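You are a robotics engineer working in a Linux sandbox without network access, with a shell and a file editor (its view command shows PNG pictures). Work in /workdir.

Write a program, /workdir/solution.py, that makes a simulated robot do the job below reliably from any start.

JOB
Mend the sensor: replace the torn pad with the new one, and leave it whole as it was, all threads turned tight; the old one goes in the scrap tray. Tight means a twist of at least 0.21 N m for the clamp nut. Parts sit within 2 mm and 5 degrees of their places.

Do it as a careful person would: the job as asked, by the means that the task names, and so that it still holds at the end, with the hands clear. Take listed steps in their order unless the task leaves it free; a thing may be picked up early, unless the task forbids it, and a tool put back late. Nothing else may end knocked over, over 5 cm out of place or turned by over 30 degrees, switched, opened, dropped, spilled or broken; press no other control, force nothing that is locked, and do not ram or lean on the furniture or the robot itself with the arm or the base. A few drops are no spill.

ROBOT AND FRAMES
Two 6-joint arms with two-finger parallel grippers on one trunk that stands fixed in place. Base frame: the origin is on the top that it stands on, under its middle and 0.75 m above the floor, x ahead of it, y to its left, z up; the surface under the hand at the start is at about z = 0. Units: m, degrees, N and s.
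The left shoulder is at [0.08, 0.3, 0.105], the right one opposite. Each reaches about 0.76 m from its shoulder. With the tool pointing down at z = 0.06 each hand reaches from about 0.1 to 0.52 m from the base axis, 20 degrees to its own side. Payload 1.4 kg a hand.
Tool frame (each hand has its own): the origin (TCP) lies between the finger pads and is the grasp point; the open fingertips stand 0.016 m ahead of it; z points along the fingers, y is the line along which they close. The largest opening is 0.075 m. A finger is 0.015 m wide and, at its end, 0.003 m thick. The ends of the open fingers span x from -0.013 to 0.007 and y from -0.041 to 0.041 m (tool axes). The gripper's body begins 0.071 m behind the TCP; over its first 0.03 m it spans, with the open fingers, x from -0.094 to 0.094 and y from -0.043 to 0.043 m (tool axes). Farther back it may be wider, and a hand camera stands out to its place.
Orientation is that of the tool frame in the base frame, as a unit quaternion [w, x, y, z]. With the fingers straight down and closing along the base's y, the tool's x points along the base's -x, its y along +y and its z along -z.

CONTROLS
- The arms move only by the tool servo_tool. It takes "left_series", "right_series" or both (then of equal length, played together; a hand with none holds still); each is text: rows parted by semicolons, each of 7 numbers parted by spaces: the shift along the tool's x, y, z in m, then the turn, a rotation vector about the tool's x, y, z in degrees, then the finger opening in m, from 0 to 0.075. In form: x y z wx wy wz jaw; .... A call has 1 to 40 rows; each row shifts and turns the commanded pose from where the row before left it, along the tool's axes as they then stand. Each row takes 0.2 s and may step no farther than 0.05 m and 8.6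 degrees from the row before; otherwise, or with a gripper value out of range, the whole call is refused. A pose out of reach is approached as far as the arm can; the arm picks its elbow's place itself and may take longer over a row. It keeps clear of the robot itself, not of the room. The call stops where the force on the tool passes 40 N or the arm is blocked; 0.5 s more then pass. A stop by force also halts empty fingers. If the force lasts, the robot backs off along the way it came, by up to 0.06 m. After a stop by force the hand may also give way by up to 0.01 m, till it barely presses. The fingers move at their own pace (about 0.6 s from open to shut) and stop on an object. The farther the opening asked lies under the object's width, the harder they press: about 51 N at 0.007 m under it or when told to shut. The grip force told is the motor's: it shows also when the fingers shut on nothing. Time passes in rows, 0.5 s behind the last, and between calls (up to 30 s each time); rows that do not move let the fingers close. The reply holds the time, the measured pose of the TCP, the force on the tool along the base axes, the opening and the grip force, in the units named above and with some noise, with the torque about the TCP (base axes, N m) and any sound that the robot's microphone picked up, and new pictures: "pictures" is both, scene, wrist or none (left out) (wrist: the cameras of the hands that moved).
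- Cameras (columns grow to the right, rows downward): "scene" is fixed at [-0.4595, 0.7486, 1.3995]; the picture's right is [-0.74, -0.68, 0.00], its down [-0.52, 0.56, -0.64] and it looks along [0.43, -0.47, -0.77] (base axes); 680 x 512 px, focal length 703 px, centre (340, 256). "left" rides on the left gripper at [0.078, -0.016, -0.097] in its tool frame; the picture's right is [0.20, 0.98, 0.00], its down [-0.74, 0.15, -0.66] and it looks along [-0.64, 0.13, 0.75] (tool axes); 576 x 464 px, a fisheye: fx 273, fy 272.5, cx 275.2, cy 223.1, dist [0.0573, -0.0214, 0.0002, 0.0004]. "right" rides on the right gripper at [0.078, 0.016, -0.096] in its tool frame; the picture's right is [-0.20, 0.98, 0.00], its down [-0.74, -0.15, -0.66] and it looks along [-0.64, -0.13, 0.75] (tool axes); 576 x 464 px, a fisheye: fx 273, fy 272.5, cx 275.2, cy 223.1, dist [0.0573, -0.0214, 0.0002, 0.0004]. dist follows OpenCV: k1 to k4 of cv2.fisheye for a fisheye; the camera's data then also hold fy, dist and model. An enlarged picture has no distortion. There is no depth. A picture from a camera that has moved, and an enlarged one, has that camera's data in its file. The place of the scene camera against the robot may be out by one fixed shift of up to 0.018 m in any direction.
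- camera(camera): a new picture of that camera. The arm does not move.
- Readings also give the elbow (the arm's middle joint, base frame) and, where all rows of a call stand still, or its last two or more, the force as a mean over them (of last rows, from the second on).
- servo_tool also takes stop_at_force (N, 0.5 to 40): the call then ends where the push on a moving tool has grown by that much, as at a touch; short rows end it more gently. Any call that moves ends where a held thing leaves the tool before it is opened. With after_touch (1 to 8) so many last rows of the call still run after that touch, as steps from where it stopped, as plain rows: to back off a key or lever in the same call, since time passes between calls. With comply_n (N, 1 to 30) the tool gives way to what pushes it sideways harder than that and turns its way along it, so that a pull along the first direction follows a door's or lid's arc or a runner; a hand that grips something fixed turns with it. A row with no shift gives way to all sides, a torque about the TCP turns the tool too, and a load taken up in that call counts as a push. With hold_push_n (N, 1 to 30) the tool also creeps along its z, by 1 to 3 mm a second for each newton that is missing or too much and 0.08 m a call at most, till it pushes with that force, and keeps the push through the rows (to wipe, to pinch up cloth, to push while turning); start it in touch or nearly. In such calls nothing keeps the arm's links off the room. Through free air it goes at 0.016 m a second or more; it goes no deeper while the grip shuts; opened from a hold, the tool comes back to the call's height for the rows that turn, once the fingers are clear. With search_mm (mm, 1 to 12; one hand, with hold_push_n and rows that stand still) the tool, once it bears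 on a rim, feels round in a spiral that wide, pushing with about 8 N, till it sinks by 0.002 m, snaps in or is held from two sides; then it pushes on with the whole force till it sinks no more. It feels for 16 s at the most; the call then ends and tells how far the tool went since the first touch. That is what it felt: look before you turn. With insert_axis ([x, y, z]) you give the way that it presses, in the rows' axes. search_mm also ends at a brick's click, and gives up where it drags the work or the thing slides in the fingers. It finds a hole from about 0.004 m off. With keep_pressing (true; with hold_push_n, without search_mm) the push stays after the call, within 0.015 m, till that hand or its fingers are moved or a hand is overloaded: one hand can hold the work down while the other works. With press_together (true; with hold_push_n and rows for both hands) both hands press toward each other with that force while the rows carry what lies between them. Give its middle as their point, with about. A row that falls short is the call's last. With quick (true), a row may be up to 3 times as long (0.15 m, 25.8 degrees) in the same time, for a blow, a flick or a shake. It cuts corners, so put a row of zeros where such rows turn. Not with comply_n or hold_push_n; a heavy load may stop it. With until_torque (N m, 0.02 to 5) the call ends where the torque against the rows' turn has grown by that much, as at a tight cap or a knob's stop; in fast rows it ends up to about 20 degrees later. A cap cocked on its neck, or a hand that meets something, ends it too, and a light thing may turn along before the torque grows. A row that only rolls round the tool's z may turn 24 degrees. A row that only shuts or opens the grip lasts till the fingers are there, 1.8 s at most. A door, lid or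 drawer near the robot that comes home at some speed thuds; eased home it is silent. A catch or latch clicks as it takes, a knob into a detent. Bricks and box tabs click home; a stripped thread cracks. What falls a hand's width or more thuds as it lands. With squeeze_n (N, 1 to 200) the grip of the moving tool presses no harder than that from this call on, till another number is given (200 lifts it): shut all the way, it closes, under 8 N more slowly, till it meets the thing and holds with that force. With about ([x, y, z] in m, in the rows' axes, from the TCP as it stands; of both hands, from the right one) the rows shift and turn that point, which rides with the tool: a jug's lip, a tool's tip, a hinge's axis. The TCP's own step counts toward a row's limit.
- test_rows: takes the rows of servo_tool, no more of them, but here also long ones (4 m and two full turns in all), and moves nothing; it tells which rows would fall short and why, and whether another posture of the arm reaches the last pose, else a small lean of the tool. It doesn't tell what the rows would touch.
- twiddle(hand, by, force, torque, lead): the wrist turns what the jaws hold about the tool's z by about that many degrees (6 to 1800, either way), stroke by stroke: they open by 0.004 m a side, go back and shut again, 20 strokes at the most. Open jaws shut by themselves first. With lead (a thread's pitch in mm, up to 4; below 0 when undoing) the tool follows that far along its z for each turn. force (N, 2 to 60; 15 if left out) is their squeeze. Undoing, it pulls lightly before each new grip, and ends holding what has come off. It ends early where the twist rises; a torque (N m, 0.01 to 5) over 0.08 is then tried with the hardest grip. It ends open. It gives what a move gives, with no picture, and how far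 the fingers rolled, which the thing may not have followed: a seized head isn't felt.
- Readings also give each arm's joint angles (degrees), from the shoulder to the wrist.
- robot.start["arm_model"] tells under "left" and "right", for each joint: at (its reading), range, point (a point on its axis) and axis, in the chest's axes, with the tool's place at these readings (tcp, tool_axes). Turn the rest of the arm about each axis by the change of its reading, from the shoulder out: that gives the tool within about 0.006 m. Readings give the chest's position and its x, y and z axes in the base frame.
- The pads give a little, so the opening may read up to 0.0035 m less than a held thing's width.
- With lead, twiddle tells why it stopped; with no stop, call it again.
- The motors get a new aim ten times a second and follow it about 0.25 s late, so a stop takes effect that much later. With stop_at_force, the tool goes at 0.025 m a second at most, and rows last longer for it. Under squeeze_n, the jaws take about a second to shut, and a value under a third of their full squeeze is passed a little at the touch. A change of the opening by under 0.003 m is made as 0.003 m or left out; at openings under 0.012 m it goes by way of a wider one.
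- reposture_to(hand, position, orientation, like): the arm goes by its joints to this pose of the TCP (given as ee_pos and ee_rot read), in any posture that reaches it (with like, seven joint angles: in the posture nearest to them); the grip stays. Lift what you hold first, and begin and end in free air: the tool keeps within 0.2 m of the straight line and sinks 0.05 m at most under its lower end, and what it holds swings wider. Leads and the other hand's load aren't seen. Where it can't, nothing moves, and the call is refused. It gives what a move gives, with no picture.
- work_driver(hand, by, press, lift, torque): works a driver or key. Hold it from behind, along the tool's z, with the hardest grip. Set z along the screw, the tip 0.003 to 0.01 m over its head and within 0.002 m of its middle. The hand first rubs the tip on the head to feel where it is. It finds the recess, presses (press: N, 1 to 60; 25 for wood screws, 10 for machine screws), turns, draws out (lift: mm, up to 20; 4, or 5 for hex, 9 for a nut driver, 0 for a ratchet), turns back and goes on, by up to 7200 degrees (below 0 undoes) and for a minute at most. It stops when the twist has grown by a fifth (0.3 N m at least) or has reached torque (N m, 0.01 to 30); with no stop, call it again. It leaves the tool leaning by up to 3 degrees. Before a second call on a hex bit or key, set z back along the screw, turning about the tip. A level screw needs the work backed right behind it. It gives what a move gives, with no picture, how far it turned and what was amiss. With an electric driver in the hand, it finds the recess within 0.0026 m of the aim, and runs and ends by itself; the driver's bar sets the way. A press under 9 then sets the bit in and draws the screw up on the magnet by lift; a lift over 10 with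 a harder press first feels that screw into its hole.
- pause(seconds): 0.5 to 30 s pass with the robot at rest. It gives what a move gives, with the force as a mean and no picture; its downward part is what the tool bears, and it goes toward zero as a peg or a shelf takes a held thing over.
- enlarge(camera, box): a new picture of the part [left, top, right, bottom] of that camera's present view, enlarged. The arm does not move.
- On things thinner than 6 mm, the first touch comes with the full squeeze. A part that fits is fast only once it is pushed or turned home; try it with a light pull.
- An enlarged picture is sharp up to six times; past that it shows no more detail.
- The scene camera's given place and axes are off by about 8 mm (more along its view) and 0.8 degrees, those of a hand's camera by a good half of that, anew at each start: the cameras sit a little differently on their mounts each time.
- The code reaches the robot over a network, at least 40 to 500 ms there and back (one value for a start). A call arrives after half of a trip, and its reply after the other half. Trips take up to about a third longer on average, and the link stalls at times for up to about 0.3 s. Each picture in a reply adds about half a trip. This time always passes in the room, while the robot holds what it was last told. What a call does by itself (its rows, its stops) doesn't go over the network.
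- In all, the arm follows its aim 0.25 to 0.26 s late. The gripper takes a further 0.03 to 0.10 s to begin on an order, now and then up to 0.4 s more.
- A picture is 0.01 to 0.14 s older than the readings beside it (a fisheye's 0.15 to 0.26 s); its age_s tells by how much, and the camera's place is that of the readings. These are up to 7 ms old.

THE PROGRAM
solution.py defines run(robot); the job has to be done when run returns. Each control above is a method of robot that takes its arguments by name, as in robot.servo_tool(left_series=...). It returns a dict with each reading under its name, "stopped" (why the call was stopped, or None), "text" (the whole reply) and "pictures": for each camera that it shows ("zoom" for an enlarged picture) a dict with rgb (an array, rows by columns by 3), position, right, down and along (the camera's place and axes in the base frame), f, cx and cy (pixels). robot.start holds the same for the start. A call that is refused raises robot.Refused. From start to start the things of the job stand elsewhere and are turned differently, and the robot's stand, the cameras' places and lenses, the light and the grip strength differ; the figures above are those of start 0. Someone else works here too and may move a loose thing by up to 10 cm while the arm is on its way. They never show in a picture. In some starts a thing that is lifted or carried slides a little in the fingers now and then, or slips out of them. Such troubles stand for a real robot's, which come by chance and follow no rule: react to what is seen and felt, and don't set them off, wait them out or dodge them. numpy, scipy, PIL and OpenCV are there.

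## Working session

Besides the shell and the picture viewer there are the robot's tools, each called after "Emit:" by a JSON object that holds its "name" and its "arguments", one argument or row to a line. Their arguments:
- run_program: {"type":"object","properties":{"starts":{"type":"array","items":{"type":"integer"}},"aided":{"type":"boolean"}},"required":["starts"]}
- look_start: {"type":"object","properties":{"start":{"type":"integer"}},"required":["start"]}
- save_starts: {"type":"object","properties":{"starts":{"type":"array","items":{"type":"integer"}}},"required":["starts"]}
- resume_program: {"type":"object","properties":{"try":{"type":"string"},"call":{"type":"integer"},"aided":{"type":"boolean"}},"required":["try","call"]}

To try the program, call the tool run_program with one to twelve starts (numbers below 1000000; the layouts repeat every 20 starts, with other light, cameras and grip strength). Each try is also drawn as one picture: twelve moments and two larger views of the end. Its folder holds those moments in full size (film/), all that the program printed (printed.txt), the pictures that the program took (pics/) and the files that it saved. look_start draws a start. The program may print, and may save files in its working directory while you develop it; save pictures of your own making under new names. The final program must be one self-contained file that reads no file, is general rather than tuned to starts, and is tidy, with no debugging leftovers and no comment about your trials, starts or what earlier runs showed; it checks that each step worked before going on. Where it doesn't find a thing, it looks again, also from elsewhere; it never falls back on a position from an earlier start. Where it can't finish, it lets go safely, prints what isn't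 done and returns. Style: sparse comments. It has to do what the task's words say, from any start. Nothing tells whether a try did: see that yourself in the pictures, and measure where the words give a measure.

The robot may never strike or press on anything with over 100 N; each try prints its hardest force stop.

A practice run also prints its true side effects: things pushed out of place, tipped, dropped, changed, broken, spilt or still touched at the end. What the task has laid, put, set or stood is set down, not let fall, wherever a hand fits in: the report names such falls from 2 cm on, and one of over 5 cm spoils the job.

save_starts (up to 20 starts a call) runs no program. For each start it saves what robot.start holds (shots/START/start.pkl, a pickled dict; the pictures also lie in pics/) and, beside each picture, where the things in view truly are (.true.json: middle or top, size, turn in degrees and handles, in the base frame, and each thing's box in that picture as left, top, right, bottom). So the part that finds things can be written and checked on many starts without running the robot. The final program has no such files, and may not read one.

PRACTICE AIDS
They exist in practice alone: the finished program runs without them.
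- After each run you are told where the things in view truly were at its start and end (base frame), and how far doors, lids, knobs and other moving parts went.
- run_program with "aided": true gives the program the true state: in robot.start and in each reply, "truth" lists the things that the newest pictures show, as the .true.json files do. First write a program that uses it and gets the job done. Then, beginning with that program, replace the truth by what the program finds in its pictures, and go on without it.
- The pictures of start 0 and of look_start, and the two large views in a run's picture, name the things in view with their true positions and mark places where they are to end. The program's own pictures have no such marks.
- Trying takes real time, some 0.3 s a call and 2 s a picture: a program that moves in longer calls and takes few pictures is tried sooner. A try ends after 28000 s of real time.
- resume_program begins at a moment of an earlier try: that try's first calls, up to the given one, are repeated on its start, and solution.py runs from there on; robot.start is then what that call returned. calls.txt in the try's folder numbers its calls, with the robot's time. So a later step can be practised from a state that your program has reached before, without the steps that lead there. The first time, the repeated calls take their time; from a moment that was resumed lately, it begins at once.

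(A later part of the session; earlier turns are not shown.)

```bash
cd /workdir; wc -l src/*.py; cat src/10_geometry.py src/20_vision.py
```

```text
   97 src/10_geometry.py
  227 src/20_vision.py
   64 src/30_models.py
  135 src/35_search.py
  285 src/40_hand.py
  204 src/50_things.py
  594 src/60_job.py
 1606 total
"""Replace the torn gel pad of the touch sensor.

The hand cameras are matched against edge models of the parts; the same matches calibrate
the arms. Lengths are in metres, except the dimensions of prisms and outlines (mm).
"""
from collections import Counter, deque

import cv2
import numpy as np
from scipy.ndimage import gaussian_filter1d
from scipy.optimize import least_squares
from scipy.spatial import cKDTree
from scipy.spatial.transform import Rotation

MM = 1e-3
DEG = np.pi / 180


class Failed(Exception):
    """A step cannot be carried out."""


class Retry(Exception):
    """A step went wrong in a way that looking again can mend."""


# ---------------------------------------------------------------- poses

def pose(p=(0, 0, 0), R=None, yaw=0.0):
    T = np.eye(4)
    c, s = np.cos(yaw * DEG), np.sin(yaw * DEG)
    T[:3, :3] = [[c, -s, 0], [s, c, 0], [0, 0, 1]] if R is None else R
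    T[:3, 3] = p
    return T


def inv(T):
    return pose(-T[:3, :3].T @ T[:3, 3], T[:3, :3].T)


def apply(T, P):
    return np.asarray(P) @ T[:3, :3].T + T[:3, 3]


def twist(x):
    return pose(x[:3], cv2.Rodrigues(np.array(x[3:], float))[0])


def untwist(T):
    return np.r_[T[:3, 3], Rotation.from_matrix(T[:3, :3]).as_rotvec()]


def difference(A, B):
    """Shift and turn from B to A, in the outer frame's axes."""
    return np.r_[A[:3, 3] - B[:3, 3], untwist(A @ inv(B))[3:]]


def displaced(T, x):
    return pose(T[:3, 3] + x[:3], twist(x)[:3, :3] @ T[:3, :3])


def lifted(T, dz):
    return pose((0, 0, dz)) @ T


def pitched(angle):
    return twist([0, 0, 0, 0, angle * DEG, 0])


def yaw_of(T):
    return np.arctan2(T[1, 0], T[0, 0]) / DEG


def tilt_of(T):
    return np.arccos(np.clip(T[2, 2], -1.0, 1.0)) / DEG


def wrap(angle, period=360.0):
    return (angle + period / 2) % period - period / 2


def unit(v):
    return v / (np.linalg.norm(v, axis=-1, keepdims=True) + 1e-12)


DOWN = pose(R=np.diag([-1.0, 1.0, -1.0]))


def downward(p, yaw):
    """Tool pose with the fingers down and the camera on the side opposite to yaw."""
    return pose(p, yaw=yaw) @ DOWN


def heading(T):
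    return yaw_of(T @ DOWN)


# ---------------------------------------------------------------- pictures and edge matching

ANY, BLUE, NOT_BLUE, DARK, LIGHT = range(5)


class Picture:
    def __init__(self, data):
        self.rgb = np.asarray(data['rgb'], np.float32)
        self.size = np.array(self.rgb.shape[1::-1])
        self.f = np.array([data['f'], data.get('fy', data['f'])])
        self.c = np.array([data['cx'], data['cy']]) - 0.5
        self.poly = [*data['dist'][::-1], 1] if data.get('model') == 'fisheye' else None
        axes = np.array([data['right'], data['down'], data['along']]).T
        self.given = pose(data['position'], Rotation.from_matrix(axes).as_matrix())
        self.pose = self.given
        self.blocked = np.zeros(self.rgb.shape[:2], np.uint8)

    def project(self, P):
        if self.poly is None:
            return P[..., :2] / np.maximum(P[..., 2:], 1e-4) * self.f + self.c
        r = np.linalg.norm(P[..., :2], axis=-1, keepdims=True) + 1e-12
        a = np.arctan2(r, P[..., 2:])
        return P[..., :2] / r * a * np.polyval(self.poly, a * a) * self.f + self.c

    def sample(self, uv):
        grid = uv.astype(np.float32).reshape(uv.shape[0], -1, 2)
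        out = cv2.remap(self.rgb, grid, None, cv2.INTER_LINEAR, borderMode=cv2.BORDER_REPLICATE)
        return out.reshape(*uv.shape[:-1], 3)

    def sees(self, P):
        uv = self.project(P)
        inside = ((uv > 3) & (uv < self.size - 4)).all(-1)
        inside &= P[..., 2] > 0.42 * np.linalg.norm(P, axis=-1)
        ij = np.clip(uv, 0, self.size - 1).astype(int)
        return inside & (self.blocked[ij[..., 1], ij[..., 0]] == 0)

    def block(self, P, margin=3):
        """Mask the convex hull of points given in the camera's frame."""
        uv = np.clip(self.project(P[P[:, 2] > 0.005]), -5000, 5000)
        hull = cv2.convexHull(uv.round().astype(np.int32))
        cv2.fillConvexPoly(self.blocked, hull, 1)
        cv2.polylines(self.blocked, [hull], True, 1, 2 * margin)


class Prism:
    """Upright prism whose outline is a rounded rectangle."""

    def __init__(self, length, width, radius, bottom, top, at=(0, 0)):
        self.half = np.array([length, width]) * MM / 2
        self.radius, self.bottom, self.top = radius * MM, bottom * MM, top * MM
        self.at = np.array(at) * MM

    def outline(self, step):
        points, normals, core = [], [], self.half - self.radius
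        for k, corner in enumerate([(1, 1), (-1, 1), (-1, -1), (1, -1)]):
            n = max(int(self.radius * np.pi / 2 / step), 0 if core.max() > 1e-6 else 4)
            a = (k + (np.arange(n) + 0.5) / max(n, 1)) * np.pi / 2
            arc = np.c_[np.cos(a), np.sin(a)]
            out = np.round([np.cos((k + 1) * np.pi / 2), np.sin((k + 1) * np.pi / 2)])
            along = np.array([-out[1], out[0]]) * core
            n = int(2 * np.linalg.norm(along) / step)
            side = np.outer((np.arange(n) + 0.5) / max(n, 1) * 2 - 1, along)
            points += [core * corner + self.radius * arc, out * self.half + side]
            normals += [arc, np.tile(out, (n, 1))]
        return np.vstack(points) + self.at, np.vstack(normals)

    def distance(self, xy):
        q = abs(xy - self.at) - self.half + self.radius
        return np.linalg.norm(np.maximum(q, 0), axis=-1) + np.minimum(q.max(-1), 0) - self.radius

    def hides(self, P, eye, grow):
        d = eye - P
        t = (np.array([self.bottom, self.top]) - P[:, 2:]) / np.where(abs(d[:, 2:]) < 1e-9, 1e-9, d[:, 2:])
        t = np.clip(np.sort(t, 1), 0, 1)
        steps = t[:, :1] + (t[:, 1:] - t[:, :1]) * np.linspace(0, 1, 12)
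        gap = self.distance(P[:, None, :2] + steps[..., None] * d[:, None, :2]).min(1)
        return (t[:, 1] > t[:, 0] + 1e-4) & (gap < grow)

    def corners(self):
        xy = self.outline(4 * MM)[0]
        return np.vstack([np.c_[xy, np.full(len(xy), z)] for z in (self.bottom, self.top)])


def disc(diameter, bottom, top, at=(0, 0)):
    return Prism(diameter, diameter, diameter / 2, bottom, top, at)


class Rim:
    """Edge of a prism: its 'top', the 'far' or 'near' half of that, or its 'foot'.

    kind tells how the inside of the outline differs from the outside.
    """

    def __init__(self, prism, part, kind, weight=1.0, step=2.0):
        self.prism, self.part, self.kind, self.weight = prism, part, kind, weight
        self.xy, self.out = prism.outline(step * MM)

    def samples(self, eye):
        near = ((eye[:2] - self.xy) * self.out).sum(1) > 0
        keep = {'top': near | (eye[2] > self.prism.top), 'foot': near | (eye[2] < self.prism.bottom),
                'far': ~near, 'near': near}[self.part]
        z = np.full(keep.sum(), self.prism.bottom if self.part == 'foot' else self.prism.top)
        out = np.c_[self.out[keep], 0 * z]
        return np.c_[self.xy[keep], z], np.cross([0, 0, 1], out), out


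class Flank:
    """The two upright outlines of a cylinder."""

    def __init__(self, prism, kind, weight=1.0, step=1.5):
        self.prism, self.kind, self.weight = prism, kind, weight
        self.z = np.arange(prism.bottom + MM, prism.top - 0.5 * MM, step * MM)

    def samples(self, eye):
        toward = eye[:2] - self.prism.at
        c = min(self.prism.radius / (np.linalg.norm(toward) + 1e-9), 1.0)
        z = self.z if c < 0.7 else self.z[:0]
        a = np.arctan2(toward[1], toward[0]) + np.repeat([-1, 1], len(z)) * np.arccos(c)
        out = np.c_[np.cos(a), np.sin(a), 0 * a]
        P = np.c_[self.prism.at + self.prism.radius * out[:, :2], np.tile(z, 2)]
        return P, np.tile([0.0, 0.0, 1.0], (len(P), 1)), out


class Line:
    """Polyline with a fixed outward direction."""
    prism = None

    def __init__(self, corners, out, kind, weight=1.0, step=1.0):
        corners = np.array(corners, float)
        s = np.r_[0, np.cumsum(np.linalg.norm(np.diff(corners, axis=0), axis=1))]
        t = np.arange(0, s[-1], step)
        P = np.array([np.interp(t, s, c) for c in corners.T]).T * MM
        self.data = (P[1:] + P[:-1]) / 2, unit(np.diff(P, axis=0)), np.tile(out, (len(P) - 1, 1))
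        self.kind, self.weight = kind, weight

    def samples(self, eye):
        return self.data


class Model:
    def __init__(self, edges, solids=()):
        self.edges, self.solids = list(edges), list(solids)

    def __add__(self, other):
        return Model(self.edges + other.edges, self.solids + other.solids)

    def visible(self, picture, T):
        """Rows of point, tangent, outward direction, kind, weight and edge number."""
        eye, rows = inv(T)[:3, 3], []
        for i, edge in enumerate(self.edges):
            P, tangent, out = edge.samples(eye)
            keep = np.ones(len(P), bool)
            for solid in self.solids:
                if solid is not edge.prism and len(P) and solid.top > min(P[:, 2].min(), eye[2]) + 0.2 * MM:
                    keep &= ~solid.hides(P, eye, 0.4 * MM)
            rows.append(np.c_[P, tangent, out, np.tile([edge.kind, edge.weight, i], (len(P), 1))][keep])
        rows = np.vstack(rows)
        return rows[picture.sees(apply(T, rows[:, :3]))]


def edge_candidates(picture, rows, T, reach):
    """Offsets and strengths of the three best edges across each projected sample."""
    P = rows[:, :3]
    uv = picture.project(apply(T, P))
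    t = unit(picture.project(apply(T, P + 1e-4 * rows[:, 3:6])) - uv)
    n = np.c_[t[:, 1], -t[:, 0]]
    outward = picture.project(apply(T, P + 1e-4 * rows[:, 6:9])) - uv
    n *= np.where((outward * n).sum(1, keepdims=True) < 0, -1, 1)
    s = np.arange(-reach - 4, reach + 4.01, 0.5)
    grid = s[:, None, None] * n[:, None, None] + np.arange(-2, 3)[:, None] * t[:, None, None]
    profile = picture.sample(uv[:, None, None] + grid).mean(2)
    slope = 2 * gaussian_filter1d(profile, 1.6, axis=1, order=1, mode='nearest')
    light, blue = slope @ [0.3, 0.55, 0.15], (slope[..., 2] - slope[..., 0]) / 2
    size = np.hypot(light, blue)
    kind = rows[:, 9:10]
    r = np.select([kind == BLUE, kind == NOT_BLUE, kind == DARK, kind == LIGHT],
                  [np.minimum(size, -3 * blue), np.minimum(size, 3 * blue), light, -light], size)
    r = r / np.sqrt(gaussian_filter1d(profile.mean(-1), 3, axis=1) / 100 + 0.1)
    before, mid, after = r[:, 6:-8], r[:, 7:-7], r[:, 8:-6]
    peak = np.where((mid > before) & (mid >= after) & (mid > 1.5), mid, 0)
    best = np.arange(len(r))[:, None], np.argsort(-peak, 1)[:, :3]
    bend = np.minimum(before[best] - 2 * mid[best] + after[best], -1e-6)
    return uv, n, s[7:-7][best[1]] + 0.25 * (before - after)[best] / bend * (peak[best] > 0), peak[best]


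class Match:
    """A model fitted to a picture. T is its pose in the camera's frame."""

    def __init__(self, picture, model, T, spread, reaches=(12, 6, 3, 2)):
        self.picture, self.model = picture, model
        self.T, self.quality, self.count = T, 0.0, 0
        self.rows, self.good = np.zeros((0, 12)), np.zeros(0, bool)
        prior = np.diag(np.array(spread, float) ** -2)
        for reach in reaches:
            rows = model.visible(picture, self.T)
            if len(rows) < 12:
                self.quality = 0.0
                return
            uv, n, offset, strength = edge_candidates(picture, rows, self.T, reach)
            merit = strength / (strength.max(1, keepdims=True) + 1e-6) * np.minimum(strength / 6, 1)
            P, each = rows[:, :3], np.arange(len(rows))
            for scale in np.maximum(reach * np.array([1, 0.7, 0.5, 0.35, 0.25]), 0.6):
                at = picture.project(apply(self.T, P))
                shift = np.array([((picture.project(apply(self.T, P + d)) - at) * n).sum(1)
                                  for d in np.eye(3) * 1e-5]).T / 1e-5
                J = np.c_[shift, np.cross(P, shift)]
                miss = offset - ((at - uv) * n).sum(1, keepdims=True)
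                likely = merit / (1 + (miss / scale) ** 2) ** 2
                pick = each, likely.argmax(1)
                w = likely[pick] * rows[:, 10] / (2 * scale) ** 2
                H = J.T @ (J * w[:, None]) + prior
                pull = J.T @ (w * miss[pick]) - prior @ untwist(inv(T) @ self.T)
                self.T = self.T @ twist(np.linalg.solve(H, pull))
            self.rows, self.information = rows, H
            self.good = (abs(miss[pick]) < max(1.2, reach / 3)) & (strength[pick] > 0)
            self.quality = np.average(self.good, weights=rows[:, 10])
            self.count = int(self.good.sum())

    @property
    def pose(self):
        return self.picture.pose @ self.T


def spread(across, up, tilt, turn):
    return [across * MM, across * MM, up * MM, tilt * DEG, tilt * DEG, turn * DEG]
```

```bash
cd /workdir; cat src/30_models.py src/35_search.py
```

```text
# ---------------------------------------------------------------- shapes (mm)

STUD_X, THREAD_TURNS, THREAD_PITCH = 46.0, 6.0, 1.0
POCKET_FLOOR, BODY_TOP, FRAME_TOP, THREAD_TOP, STUD_TOP = 43.0, 47.5, 55.5, 61.5, 64.5
FRAME_HEIGHT, NUT_BOSS, NUT_HEIGHT, PAD_HEIGHT, TRAY_FLOOR = 8.0, 4.6, 15.0, 18.0, 4.0
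DOTS, DOT_PITCH, DOT_RADIUS = np.array([9, 7]), np.array([4.0, 3.688]), 0.6
TIP = 16.0

PLATE = Prism(159.7, 109.7, 2, 0, 14)
BODY = Prism(119.9, 47.9, 1.5, 16.6, 46.7)


def frame_model(z=0.0, weight=1.0, holes=True):
    slab = Prism(119.9, 53.9, 3, z, z + FRAME_HEIGHT - 0.5)
    edges = [Rim(slab, 'far', BLUE, weight), Rim(slab, 'foot', BLUE, weight)]
    edges.append(Rim(Prism(119.4, 53.4, 3, z, z + FRAME_HEIGHT - 0.2), 'near', BLUE, weight / 2))
    edges.append(Rim(Prism(41.6, 31.4, 0, z, z + FRAME_HEIGHT), 'near', NOT_BLUE, weight))
    if holes:
        edges += [Rim(disc(7.4, z, z + FRAME_HEIGHT, (x, 0)), 'top', ANY, step=1) for x in (-STUD_X, STUD_X)]
    return Model(edges, [slab])


def nut_model(z=0.0, x=0.0):
    knob, boss = disc(27.35, z + NUT_BOSS, z + NUT_HEIGHT, (x, 0)), disc(14, z, z + NUT_BOSS, (x, 0))
    hole = disc(6.3, z, z + NUT_HEIGHT, (x, 0))
    return Model([Rim(knob, 'top', ANY, step=1.5), Rim(knob, 'foot', ANY, 0.5, 1.5), Flank(knob, ANY, 0.5),
                  Rim(hole, 'top', ANY, step=1), Rim(hole, 'foot', ANY, step=1),
                  Rim(boss, 'foot', ANY, 0.5, 1.5), Flank(boss, ANY, 0.5, 1)], [knob, boss])


def stud_model(z, x):
    shank = disc(6, z, STUD_TOP - 1.5, (x, 0))
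    return Model([Flank(shank, ANY, step=1), Rim(disc(4, z, STUD_TOP, (x, 0)), 'top', ANY, step=0.7)], [shank])


def base_model(bare):
    edges = [Rim(PLATE, 'far', DARK, step=3), Rim(Prism(157, 107.3, 2, 0, 15.2), 'near', LIGHT, 0.5, 3)]
    edges += [Rim(disc(6.3, 15, 16.4, (x, y)), 'top', ANY, step=1) for x in (-68, 68) for y in (-42, 42)]
    edges.append(Rim(BODY, 'foot', DARK, 0.5))
    if bare:
        edges.append(Rim(BODY, 'far', DARK))
    return Model(edges, [BODY])


# A finger's outline as the hand camera sees it: x, distance from its gripping face, z.
FINGER_FRONT = [(7, 2.6, 14.8), (7, 3.3, 13), (7, 3.9, 10.2), (7, 4.5, 7.2), (7, 5.3, 2.2), (7, 6.35, -3),
                (7, 7.25, -8), (7, 8.2, -12.8), (7, 9.95, -17.2), (7, 13.1, -25.2), (7, 16.2, -32.5)]
FINGER_BACK = [(5.9, 0.2, 15.6), (4.3, 0.2, 16), (-3.1, 0.2, 16), (-6.3, 0.2, 14), (-8.6, 0.2, 11.1),
               (-13.5, 0.15, 5.4), (-18.3, 0.3, 0), (-23.1, 0.6, -5.4), (-27.8, 0.95, -10.9)]
FINGER_HULL = FINGER_FRONT + FINGER_BACK + [(7, 0, 16), (7, 24, -50), (7, 24, -72), (7, 0, -72), (-40, 0, -25),
                                            (-55, 0, -43), (-75, 0, -66), (-75, 24, -72)]
GRIPPER_HULL = [(x, y, z) for x in (-94, 8) for y in (-60, 60) for z in (-60, -140)]
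WRIST_HULL = [(x, y, z) for x, z in ((-94, -71), (-135, -120), (100, -75)) for y in (-43, 0, 43)]


def on_finger(points, side, width):
    return np.array(points, float) * [1, side, 1] + [0, side * width / MM / 2, 0]


def finger_model(width):
    return Model(Line(on_finger(outline, side, width), (0, side * out, 0), DARK)
                 for side in (-1, 1) for outline, out in ((FINGER_FRONT, 1), (FINGER_BACK, -1)))


# ---------------------------------------------------------------- finding the parts

CELL = 1.5 * MM


class Plan:
    """A picture laid out on a level plane, as if seen from straight above."""

    def __init__(self, picture, height):
        self.height = height
        self.xy = picture.pose[:2, 3] + np.moveaxis(np.mgrid[-200:200, -200:200], 0, -1) * CELL
        P = apply(inv(picture.pose), np.dstack([self.xy, np.full(self.xy.shape[:2], height)]))
        self.rgb, self.seen = picture.sample(picture.project(P)), picture.sees(P)
        self.rgb *= 128 / np.median(self.rgb[self.seen], 0) if self.seen.any() else 1

    def tint(self, channel, against):
        return (self.rgb[..., channel] - self.rgb[..., against]) / (self.rgb.sum(-1) + 30)

    def blue(self):
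        return (self.tint(2, 0) - 0.1) / 0.15

    def red(self):
        return (self.tint(0, 1) - 0.1) / 0.15

    def dark(self):
        return (65 - self.rgb.mean(-1)) / 25

    def edges(self):
        shade = cv2.GaussianBlur(np.log(self.rgb.mean(-1) + 20), (0, 0), 0.6)
        return np.hypot(*np.gradient(shade)) / 0.06

    @staticmethod
    def stamp(yaw, size):
        """Coordinates, in a turned thing's own frame, of the cells around it."""
        n = int(size / CELL)
        return np.moveaxis(np.mgrid[-n:n + 1, -n:n + 1], 0, -1) * CELL @ pose(yaw=yaw)[:2, :2]

    def peaks(self, feature, template, yaws, hidden=0.0):
        """Scores and poses of the best places for a template that tells where the feature is and is not."""
        feature = np.where(self.seen, np.clip(feature, 0, 1), hidden).astype(np.float32)
        scores = []
        for yaw in yaws:
            on, off = template(self.stamp(yaw, 0.105))
            scores.append(cv2.filter2D(feature, -1, on / on.sum() - off / off.sum(), borderType=cv2.BORDER_CONSTANT))
        best, turn = np.max(scores, 0), np.argmax(scores, 0)
        return [(best[i, j], pose((*self.xy[i, j], self.height), yaw=yaws[turn[i, j]]))
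                for i, j in np.argwhere((best == cv2.dilate(best, np.ones((21, 21)))) & (best > 0.3))]

    def bare(self):
        """Cells that show nothing but the table."""
        coloured = np.maximum(abs(self.tint(2, 0)), abs(self.tint(0, 1))) > 0.05
        busy = (coloured | (self.edges() > 1) | (self.rgb.mean(-1) < 65)).astype(np.float32)
        return self.seen & (cv2.blur(busy, (3, 3)) < 0.3)


def on_plane(picture, uv, height):
    """Where pixels of an enlarged picture lie on a level plane."""
    rays = np.c_[(uv - picture.c) / picture.f, np.ones(len(uv))] @ picture.pose[:3, :3].T
    eye = picture.pose[:3, 3]
    return eye[:2] + rays[:, :2] * (height - eye[2]) / np.minimum(rays[:, 2:], -0.2)


def dark_dots(picture, radius):
    """Centres of the spots that are darker than all of a ring around them."""
    shade = cv2.GaussianBlur(np.log(picture.rgb.mean(-1) + 15), (0, 0), max(radius * 0.5, 0.7))
    ring = np.zeros((41, 41), np.uint8)
    cv2.circle(ring, (20, 20), int(np.clip(2.2 * radius + 0.5, 3, 20)), 1)
    pit = cv2.filter2D(shade, -1, ring / ring.sum()) - shade
    found = (pit == cv2.dilate(pit, np.ones((2 * int(1.5 * radius) + 3,) * 2))) & (picture.blocked == 0)
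    found &= cv2.erode(shade, ring) - shade > np.maximum(0.45 * pit, 0.05)
    v, u = np.array(np.nonzero(found[1:-1, 1:-1])) + 1
    du, dv = ((a - b) / (2 * (a + b - 2 * pit[v, u]) - 1e-9)
              for a, b in ((pit[v, u - 1], pit[v, u + 1]), (pit[v - 1, u], pit[v + 1, u])))
    return np.c_[u + du, v + dv]


def lattices(xy):
    """Groups of points on a square grid, each as {(column, row): index}."""
    tree, taken = cKDTree(xy), set()
    for seed in range(len(xy)):
        steps = xy[tree.query(xy[seed], 5)[1][1:]] - xy[seed]
        across = steps[np.argmax(np.linalg.det([[steps[0], s] for s in unit(steps)]))]
        basis = np.array([steps[0], across])
        if seed in taken or not 0.5 < np.linalg.det(basis) / np.prod(DOT_PITCH * MM) < 1.8:
            continue
        if abs(np.prod(unit(basis), 0).sum()) > 0.45:
            continue
        grid, queue = {(0, 0): seed}, [((0, 0), basis)]
        for at, basis in queue:
            for axis, way in ((0, 1), (0, -1), (1, 1), (1, -1)):
                cell = (at[0] + way * (axis == 0), at[1] + way * (axis == 1))
                miss, i = tree.query(xy[grid[at]] + way * basis[axis])
                if cell not in grid and miss < 0.8 * MM and i not in grid.values():
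                    grid[cell], local = i, basis.copy()
                    local[axis] = (basis[axis] + way * (xy[i] - xy[grid[at]])) / 2
                    queue.append((cell, local))
        if len(grid) >= 24:
            taken.update(grid.values())
            counts = [Counter(cell[axis] for cell in grid) for axis in (0, 1)]
            yield {cell: i for cell, i in grid.items() if min(counts[0][cell[0]], counts[1][cell[1]]) > 2}


def fit_dots(picture, ij, uv):
    """The pose of a pad from the pixels of its dots. A grip may have squeezed it along either side."""
    P = np.c_[(ij - (DOTS - 1) / 2) * DOT_PITCH, np.zeros(len(ij))] * MM
    _, turns, shifts, _ = cv2.solvePnPGeneric(P, (uv - picture.c) / picture.f, np.eye(3), None, flags=cv2.SOLVEPNP_IPPE)
    T = max((twist(np.r_[t.ravel(), r.ravel()]) for r, t in zip(turns, shifts)), key=lambda T: (picture.pose @ T)[2, 2])

    def misfit(x):
        scale = np.minimum([1 - x[6], 1 + x[6], 1], 1)
        return np.r_[(picture.project(apply(T @ twist(x[:6]), P * scale)) - uv).ravel(), 10 * x[6]]
    x = least_squares(misfit, np.zeros(7), loss='cauchy', f_scale=0.5, x_scale=[MM] * 3 + [DEG] * 3 + [0.01]).x
    return T @ twist(x[:6]) @ pose((0, 0, -PAD_HEIGHT * MM))


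def pads_in(picture, height, near=None):
    """Poses, in the camera's frame, of the pads whose dots show.

    A grid that is partly hidden counts only if near, an expected pose, tells which part it is.
    """
    depth = (height - picture.pose[2, 3]) / min(picture.pose[2, 2], -0.5)
    uv = dark_dots(picture, DOT_RADIUS * MM * picture.f[0] / depth)
    found = []
    for grid in lattices(on_plane(picture, uv, height)) if len(uv) >= 24 else ():
        cells, options = np.array(list(grid)), []
        for ij in (cells, cells[:, ::-1] * [1, -1]):
            spare = DOTS - 1 - np.ptp(ij, axis=0)
            if spare.min() >= 0 and (near is not None or not spare.any()):
                T = fit_dots(picture, ij - ij.min(0), uv[list(grid.values())])
                options += [T @ pose((*-DOT_PITCH * MM * hidden, 0)) for hidden in np.ndindex(*spare + 1)]
        if options:
            found.append(min(options, key=lambda T: 0 if near is None else np.linalg.norm((T - near)[:3, 3])))
    return found
```

```bash
cd /workdir; cat src/40_hand.py src/50_things.py
```

```text
# ---------------------------------------------------------------- one arm

JOINTS = [0, 1, 3, 4, 5, 6]
OPEN, TRAVEL = 0.075, 0.118
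SLACK = np.repeat([1.5 * MM, 1.2 * DEG], 3)
STICTION = np.radians([0.7, 0.7, 0.7, 1.5, 1.5, 2.5])


class Hand:
    """Moves one arm in the frame of the table, correcting its readings by what its camera saw."""

    def __init__(self, robot, name):
        self.robot, self.name = robot, name
        start, model = robot.start, robot.start['arm_model'][name]
        chest = pose(start['chest position'], np.array(start['chest axes']).T)
        self.zero = np.radians(model['at'])[JOINTS]
        self.limits = np.radians(model['range'])[JOINTS]
        self.points = apply(chest, model['point'])[JOINTS]
        self.axes = unit(np.array(model['axis'])[JOINTS] @ chest[:3, :3].T)
        self.tool = chest @ pose(model['tcp'], Rotation.from_matrix(np.array(model['tool_axes']).T).as_matrix())
        self.base = self.points[0, :2]
        self.errors, self.offset, self.sightings = np.zeros(10), np.zeros(6), []
        self.note(start)
        self.command, self.jaw, self.held = self.read, OPEN, None
        self.drag = {way: deque([2.5], 3) for way in (-1, 1)}
        self.roll_drag = deque([0.1], 9)
        self.home = self.facing((self.base[0] + 0.16, self.base[1] * 1.45, 0.16))
        self.lens = Picture(start['pictures'][name])
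        self.given_mount = self.mount = inv(self.read) @ self.lens.given

    def note(self, reply):
        q = reply[self.name + '_ee_rot']
        self.read = pose(reply[self.name + '_ee_pos'], Rotation.from_quat([*q[1:], q[0]]).as_matrix())
        self.width = reply[self.name + '_width']
        self.force = np.array(reply[self.name + '_contact_force'])
        self.torque = np.array(reply[self.name + '_torque'])
        return reply

    def chain(self, joints):
        """The tool's pose and the Jacobian at the TCP."""
        T, axes, points = np.eye(4), [], []
        for axis, point, turn in zip(self.axes, self.points, joints - self.zero):
            axes.append(T[:3, :3] @ axis)
            points.append(apply(T, point))
            R = cv2.Rodrigues(axis * turn)[0]
            T = T @ pose(point - R @ point, R)
        T = T @ self.tool
        return T, np.c_[np.cross(axes, T[:3, 3] - np.array(points)), axes].T

    def azimuth(self, T):
        return np.arctan2(*(T[:2, 3] - self.base)[::-1]) / DEG

    def facing(self, p, roll=0.0):
        """Fingers down at a point, with the wrist turned from its middle by roll."""
        return downward(p, self.azimuth(pose(p)) + roll)

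    def solve(self, T):
        joints = self.zero.copy()
        joints[0] = self.azimuth(T) * DEG * np.sign(self.axes[0, 2])
        joints[5] = wrap(heading(T) - self.azimuth(T)) * DEG * np.sign(self.axes[5, 2])
        for _ in range(30):
            now, J = self.chain(joints)
            miss = difference(T, now)
            if abs(miss).max() < 1e-6:
                return joints
            step = np.linalg.solve(J.T @ J + 1e-6 * np.eye(6), J.T @ miss)
            joints = joints + step / max(1.0, abs(step).max() / 0.4)
        return None

    def modelled(self, joints, errors):
        return pose(errors[6:9], yaw=errors[9] / DEG) @ self.chain(joints + errors[:6])[0]

    def corrected(self, joints):
        return displaced(self.modelled(joints, self.errors), self.offset)

    @property
    def pose(self):
        return self.corrected(self.solve(self.read))

    @property
    def aim(self):
        return self.corrected(self.solve(self.command))

    def joints_for(self, T):
        joints = self.solve(inv(pose(self.errors[6:9], yaw=self.errors[9] / DEG)) @ displaced(T, -self.offset))
        return None if joints is None else joints - self.errors[:6]

    def margin(self, T):
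        """Degrees left to the nearest joint limit."""
        joints = self.joints_for(T)
        if joints is None:
            return -90.0
        return min((joints - self.limits[:, 0]).min(), (self.limits[:, 1] - joints).min()) / DEG

    def leaned(self, T, angle):
        """T with the fingers swung away from the arm's base."""
        axis = apply(pose(yaw=self.azimuth(T)), [0, -1, 0])
        return displaced(T, np.r_[0, 0, 0, axis * angle * DEG])

    def command_for(self, T):
        """The command that brings the tool to T, leaning outward where the wrist cannot bend enough."""
        for _ in range(25):
            joints = self.joints_for(T)
            excess = 10.0 if joints is None else (joints[3] - self.limits[3, 1]) / DEG + 2
            if excess <= 0:
                break
            T = self.leaned(T, excess * 0.4 + 0.05)
        if self.margin(T) < 1.2:
            raise Failed('a place is out of the %s arm\'s reach' % self.name)
        return self.chain(joints)[0]

    def learn(self, picture, T, place):
        """Refit the joints' errors to a thing at a known place, seen at T; the rest becomes an offset."""
        seen = place @ inv(T) @ inv(self.mount)
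        others = [item for item in self.sightings if abs(item[0] - picture.joints).max() > 6 * DEG]
        self.sightings = others[-11:] + [(picture.joints, seen)]
        sigma = np.repeat([1 * MM, 0.35 * DEG], 3)
        prior = np.r_[[2.5 * DEG] * 6, 15 * MM, 15 * MM, 2 * MM, 3 * DEG]

        def misfit(errors):
            return np.concatenate([difference(tool, self.modelled(joints, errors)) / sigma
                                   for joints, tool in self.sightings] + [errors / prior])
        self.errors = least_squares(misfit, self.errors, x_scale=prior, max_nfev=4).x
        self.offset = difference(seen, self.modelled(picture.joints, self.errors))
        picture.pose = seen @ self.mount

    def send(self, commands, **options):
        """Play commanded poses as rows."""
        rows, last = [], self.command
        for T in commands:
            x, first = untwist(inv(last) @ T), last
            n = int(max(np.linalg.norm(x[:3]) / 0.045, np.linalg.norm(x[3:]) / DEG / (24 if options.get('quick') else 8.4))) + 1
            for k in range(1, n + 1):
                row = untwist(inv(last) @ first @ twist(x * k / n))
                rows.append(' '.join('%.6f' % v for v in (*row[:3], *row[3:] / DEG, self.jaw)))
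                last = first @ twist(x * k / n)
        for first in range(0, len(rows), 40):
            reply = self.note(self.robot.servo_tool(**{self.name + '_series': ';'.join(rows[first:first + 40])}, **options))
            self.command = self.read if reply['stopped'] else last
            if self.held and not self.gripping:
                part, self.held = self.held, None
                part.pose, part.doubted = self.pose @ part.hold, True
                raise Retry('the %s slipped out of the fingers' % part.name)
            if reply['stopped']:
                raise Retry('the %s arm was stopped: %s' % (self.name, reply['stopped']))

    @property
    def gripping(self):
        return self.width > self.jaw + 0.6 * MM

    def line(self, start, goal, step):
        """Poses along a line that bends round the arm's base; the wrist turns the way that its joint allows."""
        first, last = (pose(yaw=-self.azimuth(T)) @ pose(R=T[:3, :3]) for T in (start, goal))
        roll = heading(last) - heading(first)
        lean = untwist(inv(pose(yaw=roll) @ first) @ last)[3:]
        foot = np.r_[self.base, 0]
        a, b = start[:3, 3] - foot, goal[:3, 3] - foot
        nearest = min(0.2, np.hypot(*a[:2]), np.hypot(*b[:2]))
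        n = int(max(np.linalg.norm(b - a) / step, np.hypot(roll, np.linalg.norm(lean) / DEG) / 7.5)) + 1
        path = []
        for k in np.arange(1, n + 1) / n:
            p = a + (b - a) * k
            p[:2] *= max(nearest / np.hypot(*p[:2]), 1.0)
            path.append(pose(foot + p, yaw=self.azimuth(pose(foot + p)) + roll * k) @ first @ twist(np.r_[0, 0, 0, lean * k]))
        return path

    def follow(self, path, **options):
        self.send([self.command_for(T) for T in path], **options)

    def move(self, goal, step=0.03, rest=2, raised=lambda T: T):
        """Move through free air. What the arm then lacks, beyond its slack, is booked to the command."""
        shift = difference(goal, self.aim)[:3]
        self.follow([raised(T) for T in self.line(self.aim, goal, step)] + [goal] * rest)
        lag = untwist(inv(self.command) @ self.read)
        self.command = self.command @ twist(lag - np.clip(lag, -SLACK, SLACK))
        if abs(shift[2]) > max(0.008, 2 * np.hypot(*shift[:2])):
            self.drag[np.sign(shift[2])].append(-np.sign(shift[2]) * self.force[2])

    def travel(self, goal, floor=lambda T: TRAVEL):
        """Straight up, across no lower than floor tells for each pose, and straight down."""
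        def raised(T):
            return lifted(T, max(floor(T) - T[2, 3], 0))
        if np.linalg.norm(difference(goal, self.aim) * [1, 1, 0, 0.05, 0.05, 0.05]) > 0.02:
            if floor(self.aim) > self.aim[2, 3] + 3 * MM:
                self.move(raised(self.aim), 0.008, 1)
            self.move(raised(goal), 0.02 if self.held else 0.03, 2, raised)
            if goal[2, 3] >= floor(goal):
                return
        self.move(goal, 0.008)

    def withdraw(self):
        if np.linalg.norm((self.aim - self.home)[:3, 3]) > 0.04:
            self.travel(self.home)

    def nudge(self, x):
        """Shift and turn the command by x, given in the table's axes."""
        goal = displaced(self.aim, x)
        self.follow(self.line(self.aim, goal, 0.003) + [goal])

    def settle(self, T, within=0.5 * MM, tries=6):
        """Close in on T against the joints' friction."""
        for _ in range(tries):
            x = difference(T, self.pose)
            if np.linalg.norm(x[:3]) < within and np.linalg.norm(x[3:]) < 0.3 * DEG + within * 8:
                break
            if np.linalg.norm(difference(self.aim, self.pose)[:3]) > 10 * MM:
                raise Retry('the %s hand met something' % self.name)
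            self.nudge(x * 0.9)

    def close_in(self, T):
        """Come to T as if from above, so that friction holds each joint back as it will on the way down."""
        goal = displaced(self.aim, difference(T, self.pose))
        joints, above = (self.solve(self.command_for(lifted(goal, dz))) for dz in (0, 3 * MM))
        away = above + np.where(above > joints - 0.03 * DEG, STICTION, -STICTION)
        away = np.clip(away, self.limits[:, 0] + DEG, self.limits[:, 1] - DEG)
        self.send([self.chain(joints + (away - joints) * k)[0] for k in (0.5, 1, 1, 0.6, 0.3, 0.1, 0, 0)])

    def feel(self, way, limit, step=2 * MM):
        """Go up (1) or down (-1) until something holds the hand back; tells whether it did."""
        start, behind = self.pose[2, 3], 0.0
        while way * (self.pose[2, 3] - start) < limit:
            z = self.pose[2, 3]
            self.nudge([0, 0, way * step, 0, 0, 0])
            behind = max(behind + step - way * (self.pose[2, 3] - z), 0.0)
            if behind > 8 * MM or behind > 1.2 * MM and -way * self.force[2] > np.median(self.drag[way]) + 4:
                return True
        return False

    def wiggle(self, centre, radius):
        """Rub a circle round a pose, turning to and fro, at the present height."""
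        centre = lifted(centre, self.aim[2, 3] - centre[2, 3])
        path = [displaced(centre, radius * np.array([np.cos(a), np.sin(a), 0, 0, 0, 14 * np.sin(0.6 * a)]))
                for a in np.arange(14) * np.pi / 4]
        self.follow(path + [centre, centre])

    def relax(self):
        """Take the sideways strain off what the hand holds."""
        self.nudge(difference(self.pose, self.aim) * [0.7, 0.7, 0.4, 0.5, 0.5, 0.5])

    def viewpoint(self, point, height=0.16):
        """A tool pose from which the camera has a free view of a point."""
        azimuth, distance = self.azimuth(pose(point)), np.linalg.norm(point[:2] - self.base)
        radius = np.clip(distance - 0.02, 0.17, 0.35)
        lean = np.arctan2(distance - radius + 0.08, height + 0.1 - point[2]) / DEG - 27
        return self.leaned(self.facing(apply(pose((*self.base, 0), yaw=azimuth), [radius, 0, height])), max(lean, 0))

    def grip(self, jaw):
        self.jaw = jaw
        self.send([self.command])

    def look(self, point=None, radius=None):
        """A picture from the hand's camera, enlarged to the surroundings of a point if one is given."""
        if point is None:
            data = self.robot.camera(camera=self.name)['pictures'][self.name]
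        else:
            P = apply(inv(self.pose @ self.mount), point)
            half = np.clip(self.lens.f[0] * radius / np.linalg.norm(P), 50, 180)
            middle = np.clip(self.lens.project(P), half, self.lens.size - half)
            box = [int(v) for v in (*(middle - half), *(middle + half))]
            data = self.robot.enlarge(camera=self.name, box=box)['pictures']['zoom']
        return self.prepare(data)

    def prepare(self, data):
        picture = Picture(data)
        picture.joints = self.solve(self.read)
        picture.pose = self.corrected(picture.joints) @ self.mount
        for hull in (on_finger(FINGER_HULL, -1, self.width), on_finger(FINGER_HULL, 1, self.width), GRIPPER_HULL):
            picture.block(apply(inv(self.mount), np.array(hull) * MM))
        return picture

    def find_fingers(self):
        """Tell from the fingers' outlines how the camera sits on the hand."""
        picture = self.look(apply(self.pose, [0, 0, 0.005]), 0.06)
        picture.blocked[:] = 0
        model, guess = finger_model(self.width), inv(self.given_mount)
        starts = [guess @ pose(np.array([x, y, z]) * MM)
                  for x, z in ((0, 0), (4, 4), (-4, -4), (4, -4), (-4, 4)) for y in (-4, 0, 4)]
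        rough = max((Match(picture, model, T, spread(5, 5, 0.05, 0.05), (14, 7, 3)) for T in starts), key=lambda m: m.quality)
        match = Match(picture, model, rough.T, spread(3, 3, 0.3, 0.3), (4, 2, 2))
        if match.quality < 0.7:
            return False
        self.mount = inv(match.T)
        return True


# ---------------------------------------------------------------- the things

class Thing:
    """Found roughly by a template on a plan view, then exactly by its edges. Its origin is at its foot.

    levels are the heights at which it may stand, rough is how far off the template may be (mm).
    """
    levels, yaws, rough, view, enough = (0,), range(0, 180, 6), 22, 0.075, (0.62, 35)
    pose, seated, doubted = None, False, False

    def __init__(self, name, shape):
        self.name, self.shape = name, shape

    def middle(self, T):
        return apply(T, [0, 0, self.shape.top * 0.7])

    def candidates(self, picture):
        found, kept = [], []
        for level in self.levels:
            plan = Plan(picture, level * MM + self.shape.top)
            found += plan.peaks(self.feature(plan), self.template, self.yaws)
        for _, T in sorted(found, key=lambda item: -item[0]):
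            ray = unit(T[:3, 3] - picture.pose[:3, 3])
            if all(np.linalg.norm(ray - other) > 0.04 for _, other in kept):
                kept.append((lifted(T, -self.shape.top), ray))
        return [T for T, _ in kept[:4]]

    def measure(self, picture, guess, doubt):
        """The pose in the camera's frame, or None. doubt tells how far off the guess may be (mm)."""
        T, model = inv(picture.pose) @ guess, self.model()
        pixels = doubt * MM * picture.f[0] / np.linalg.norm(T[:3, 3])
        reaches = [reach for reach in (24, 12) if reach < 1.5 * pixels] + [6, 3, 2]
        prior = spread(doubt, doubt, doubt / 3, doubt / 2)
        best = Match(picture, model, T, prior, reaches)
        for a in range(45, 360, 90):
            if best.quality < 0.85 or doubt > 10:
                start = T @ pose(apply(pose(yaw=a), [0.6 * doubt * MM, 0, 0]))
                best = max(best, Match(picture, model, start, prior, reaches), key=lambda m: m.count)
        while 0 < best.quality < 0.92:
            again = Match(picture, model, best.T, prior, reaches[-3:])
            if again.count < best.count + 3:
                break
            best = again
        return best.T if best.quality > self.enough[0] and best.count > self.enough[1] else None


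class Tray(Thing):
    view = 0.13

    def __init__(self):
        super().__init__('scrap tray', Prism(140, 110, 8, 0, 25))

    def feature(self, plan):
        return plan.red()

    def template(self, xy):
        gap = self.shape.distance(xy) / MM
        return gap < -2, (gap > 4) & (gap < 15)

    def measure(self, picture, guess, doubt):
        plan = Plan(picture, self.shape.top * 0.6)
        score, T = max(plan.peaks(plan.red(), self.template, self.yaws, 0.4), key=lambda item: item[0], default=(0, None))
        return inv(picture.pose) @ lifted(T, -plan.height) if score > 0.45 else None


class Part(Thing):
    """A thing that is handled. grips maps the hand's turn on it to its width there.

    tip is the fingertips' height over its foot, squeeze how far under its width the jaws are sent,
    entry how far it sinks once it meets its seat (all mm). turns are the ways round that it fits.
    """
    levels, turns, leans = (0, 15, 50), (0, 180), (0, -8, 8, -15, 15, -22, 22)

    def __init__(self, name, shape, seat, seated=True):
        super().__init__(name, shape)
        self.seat, self.seated, self.hold = pose(np.array(seat) * MM), seated, None

    def grasp(self, turn, lean):
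        height = (self.tip + 6 * abs(np.sin(lean * DEG))) * MM
        return pose((0, 0, height), yaw=turn) @ twist([0, 0, 0, 0, lean * DEG, 0]) @ DOWN @ pose((0, 0, -TIP * MM))

    def is_in(self, T):
        """Whether a held part, at a pose in the sensor's frame, has passed the rim of its seat."""
        return self.sits(T)

    def sits(self, T, slack=1.0):
        """Whether a pose in the sensor's frame is that of the part in its seat."""
        miss = (T - self.seat)[:3, 3] / MM
        return max(np.hypot(*miss[:2]) / 3, abs(miss[2]) / 2.3, tilt_of(T) / 3, abs(wrap(yaw_of(T), 180)) / 5) < slack


class Frame(Part):
    grips, tip, squeeze, entry = {0: 54, 180: 54}, 2.0, 4.0, STUD_TOP - BODY_TOP

    def __init__(self):
        super().__init__('clamp frame', Prism(120, 54, 3, 0, FRAME_HEIGHT), (0, 0, BODY_TOP))

    def model(self):
        return frame_model()

    def feature(self, plan):
        return plan.blue()

    def template(self, xy):
        gap, window = self.shape.distance(xy) / MM, Prism(42, 32, 0, 0, 0).distance(xy) / MM
        return (gap < -1) & (window > 1), (gap > 4) & (gap < 12) | (window < -3)


class Nut(Part):
    """engaged counts its turns on the stud."""
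    grips, tip, squeeze, entry = dict.fromkeys(range(0, 360, 30), 27.5), 4.0, 3.5, STUD_TOP - THREAD_TOP
    turns, leans, yaws, rough, view = range(0, 360, 30), (0,), (0,), 12, 0.06

    def __init__(self, side):
        super().__init__('clamp nut', disc(28, 0, NUT_HEIGHT), (side * STUD_X, 0, FRAME_TOP))
        self.tight = False

    @property
    def engaged(self):
        return (THREAD_TOP - self.seat[2, 3] / MM) / THREAD_PITCH

    @engaged.setter
    def engaged(self, turns):
        self.seat[2, 3] = (THREAD_TOP - turns * THREAD_PITCH) * MM

    def is_in(self, T):
        return self.sits(T) and T[2, 3] < (THREAD_TOP + 1.4) * MM

    def sits(self, T, slack=1.0):
        miss = (T - self.seat)[:3, 3] / MM
        return max(np.hypot(*miss[:2]), abs(miss[2]) * 0.8) < 2.5 * slack

    def model(self):
        return nut_model()

    def feature(self, plan):
        return plan.edges() * 1.6

    def template(self, xy):
        r = np.linalg.norm(xy, axis=-1) / MM
        return (abs(r - 13.8) < 0.9) + 2.0 * (abs(r - 3.1) < 0.9), abs(r - 8.5) < 2.5


class Pad(Part):
    grips, tip, squeeze, entry = {0: 30, 90: 40, 180: 30, 270: 40}, 9.0, 3.2, BODY_TOP - POCKET_FLOOR
    rough, view = 50, 0.038

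    def __init__(self, torn):
        super().__init__('torn pad' if torn else 'new pad', Prism(50, 40, 0, 0, PAD_HEIGHT), (0, 0, POCKET_FLOOR), torn)
        self.torn = torn

    def candidates(self, picture):
        """Places that tile the view: the dots show only in an enlarged picture."""
        ahead = pose((*picture.pose[:2, 3], 0), yaw=np.arctan2(picture.pose[1, 2], picture.pose[0, 2]) / DEG)
        return [ahead @ pose((x, y, 0.008)) for x in (0.11, 0.0) for y in (0, -0.12, 0.12)]

    def measure(self, picture, guess, doubt):
        near = inv(picture.pose) @ guess
        for T in pads_in(picture, guess[2, 3] + PAD_HEIGHT * MM, near if doubt < 5 else None):
            place = picture.pose @ T
            if self.is_torn(picture, T) == self.torn and tilt_of(place) < 40 and abs(place[2, 3] - guess[2, 3]) < 0.06:
                return T if T[:3, 0] @ near[:3, 0] > 0 else T @ pose(yaw=180)
        return None

    @staticmethod
    def is_torn(picture, T):
        """A tear shows between the dots as a streak that is darker than both its sides."""
        ij = np.moveaxis(np.mgrid[-1.5:2, -2.5:2.6:0.2], 0, -1)
        P = np.dstack([ij * DOT_PITCH, np.full(ij.shape[:2], PAD_HEIGHT)]) * MM
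        shade = np.log(picture.sample(picture.project(apply(T, P))).mean(-1) + 10)
        return np.median((np.minimum(shade[:, :-8], shade[:, 8:]) - shade[:, 4:-4]).max(1)) > 0.3


class Sensor(Thing):
    view, enough = 0.09, (0.47, 80)

    def __init__(self, frame, nuts):
        super().__init__('sensor', Prism(120, 54, 3, 0, FRAME_TOP))
        self.frame, self.nuts = frame, nuts

    def model(self):
        model = base_model(bare=not self.frame.seated) + Model([], [Prism(40, 30, 3, BODY_TOP, POCKET_FLOOR + PAD_HEIGHT)])
        if self.frame.seated:
            model += frame_model(BODY_TOP, 0.4, holes=False)
        for nut in self.nuts:
            x = nut.seat[0, 3] / MM
            if not nut.seated:
                model += stud_model(FRAME_TOP if self.frame.seated else BODY_TOP, x)
            elif abs(nut.engaged - THREAD_TURNS) < 0.01:
                model += nut_model(FRAME_TOP, x)
            else:
                model += Model([], [disc(29, FRAME_TOP, THREAD_TOP + NUT_HEIGHT, (x, 0))])
        return model

    def feature(self, plan):
        return plan.blue() if self.frame.seated else plan.dark()

    def template(self, xy):
        if self.frame.seated:
            return self.frame.template(xy)
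        gap = self.shape.distance(xy) / MM
        return (gap < -3) & (abs(xy[..., 0]) > 0.027), (gap > 10) & (gap < 22)
```

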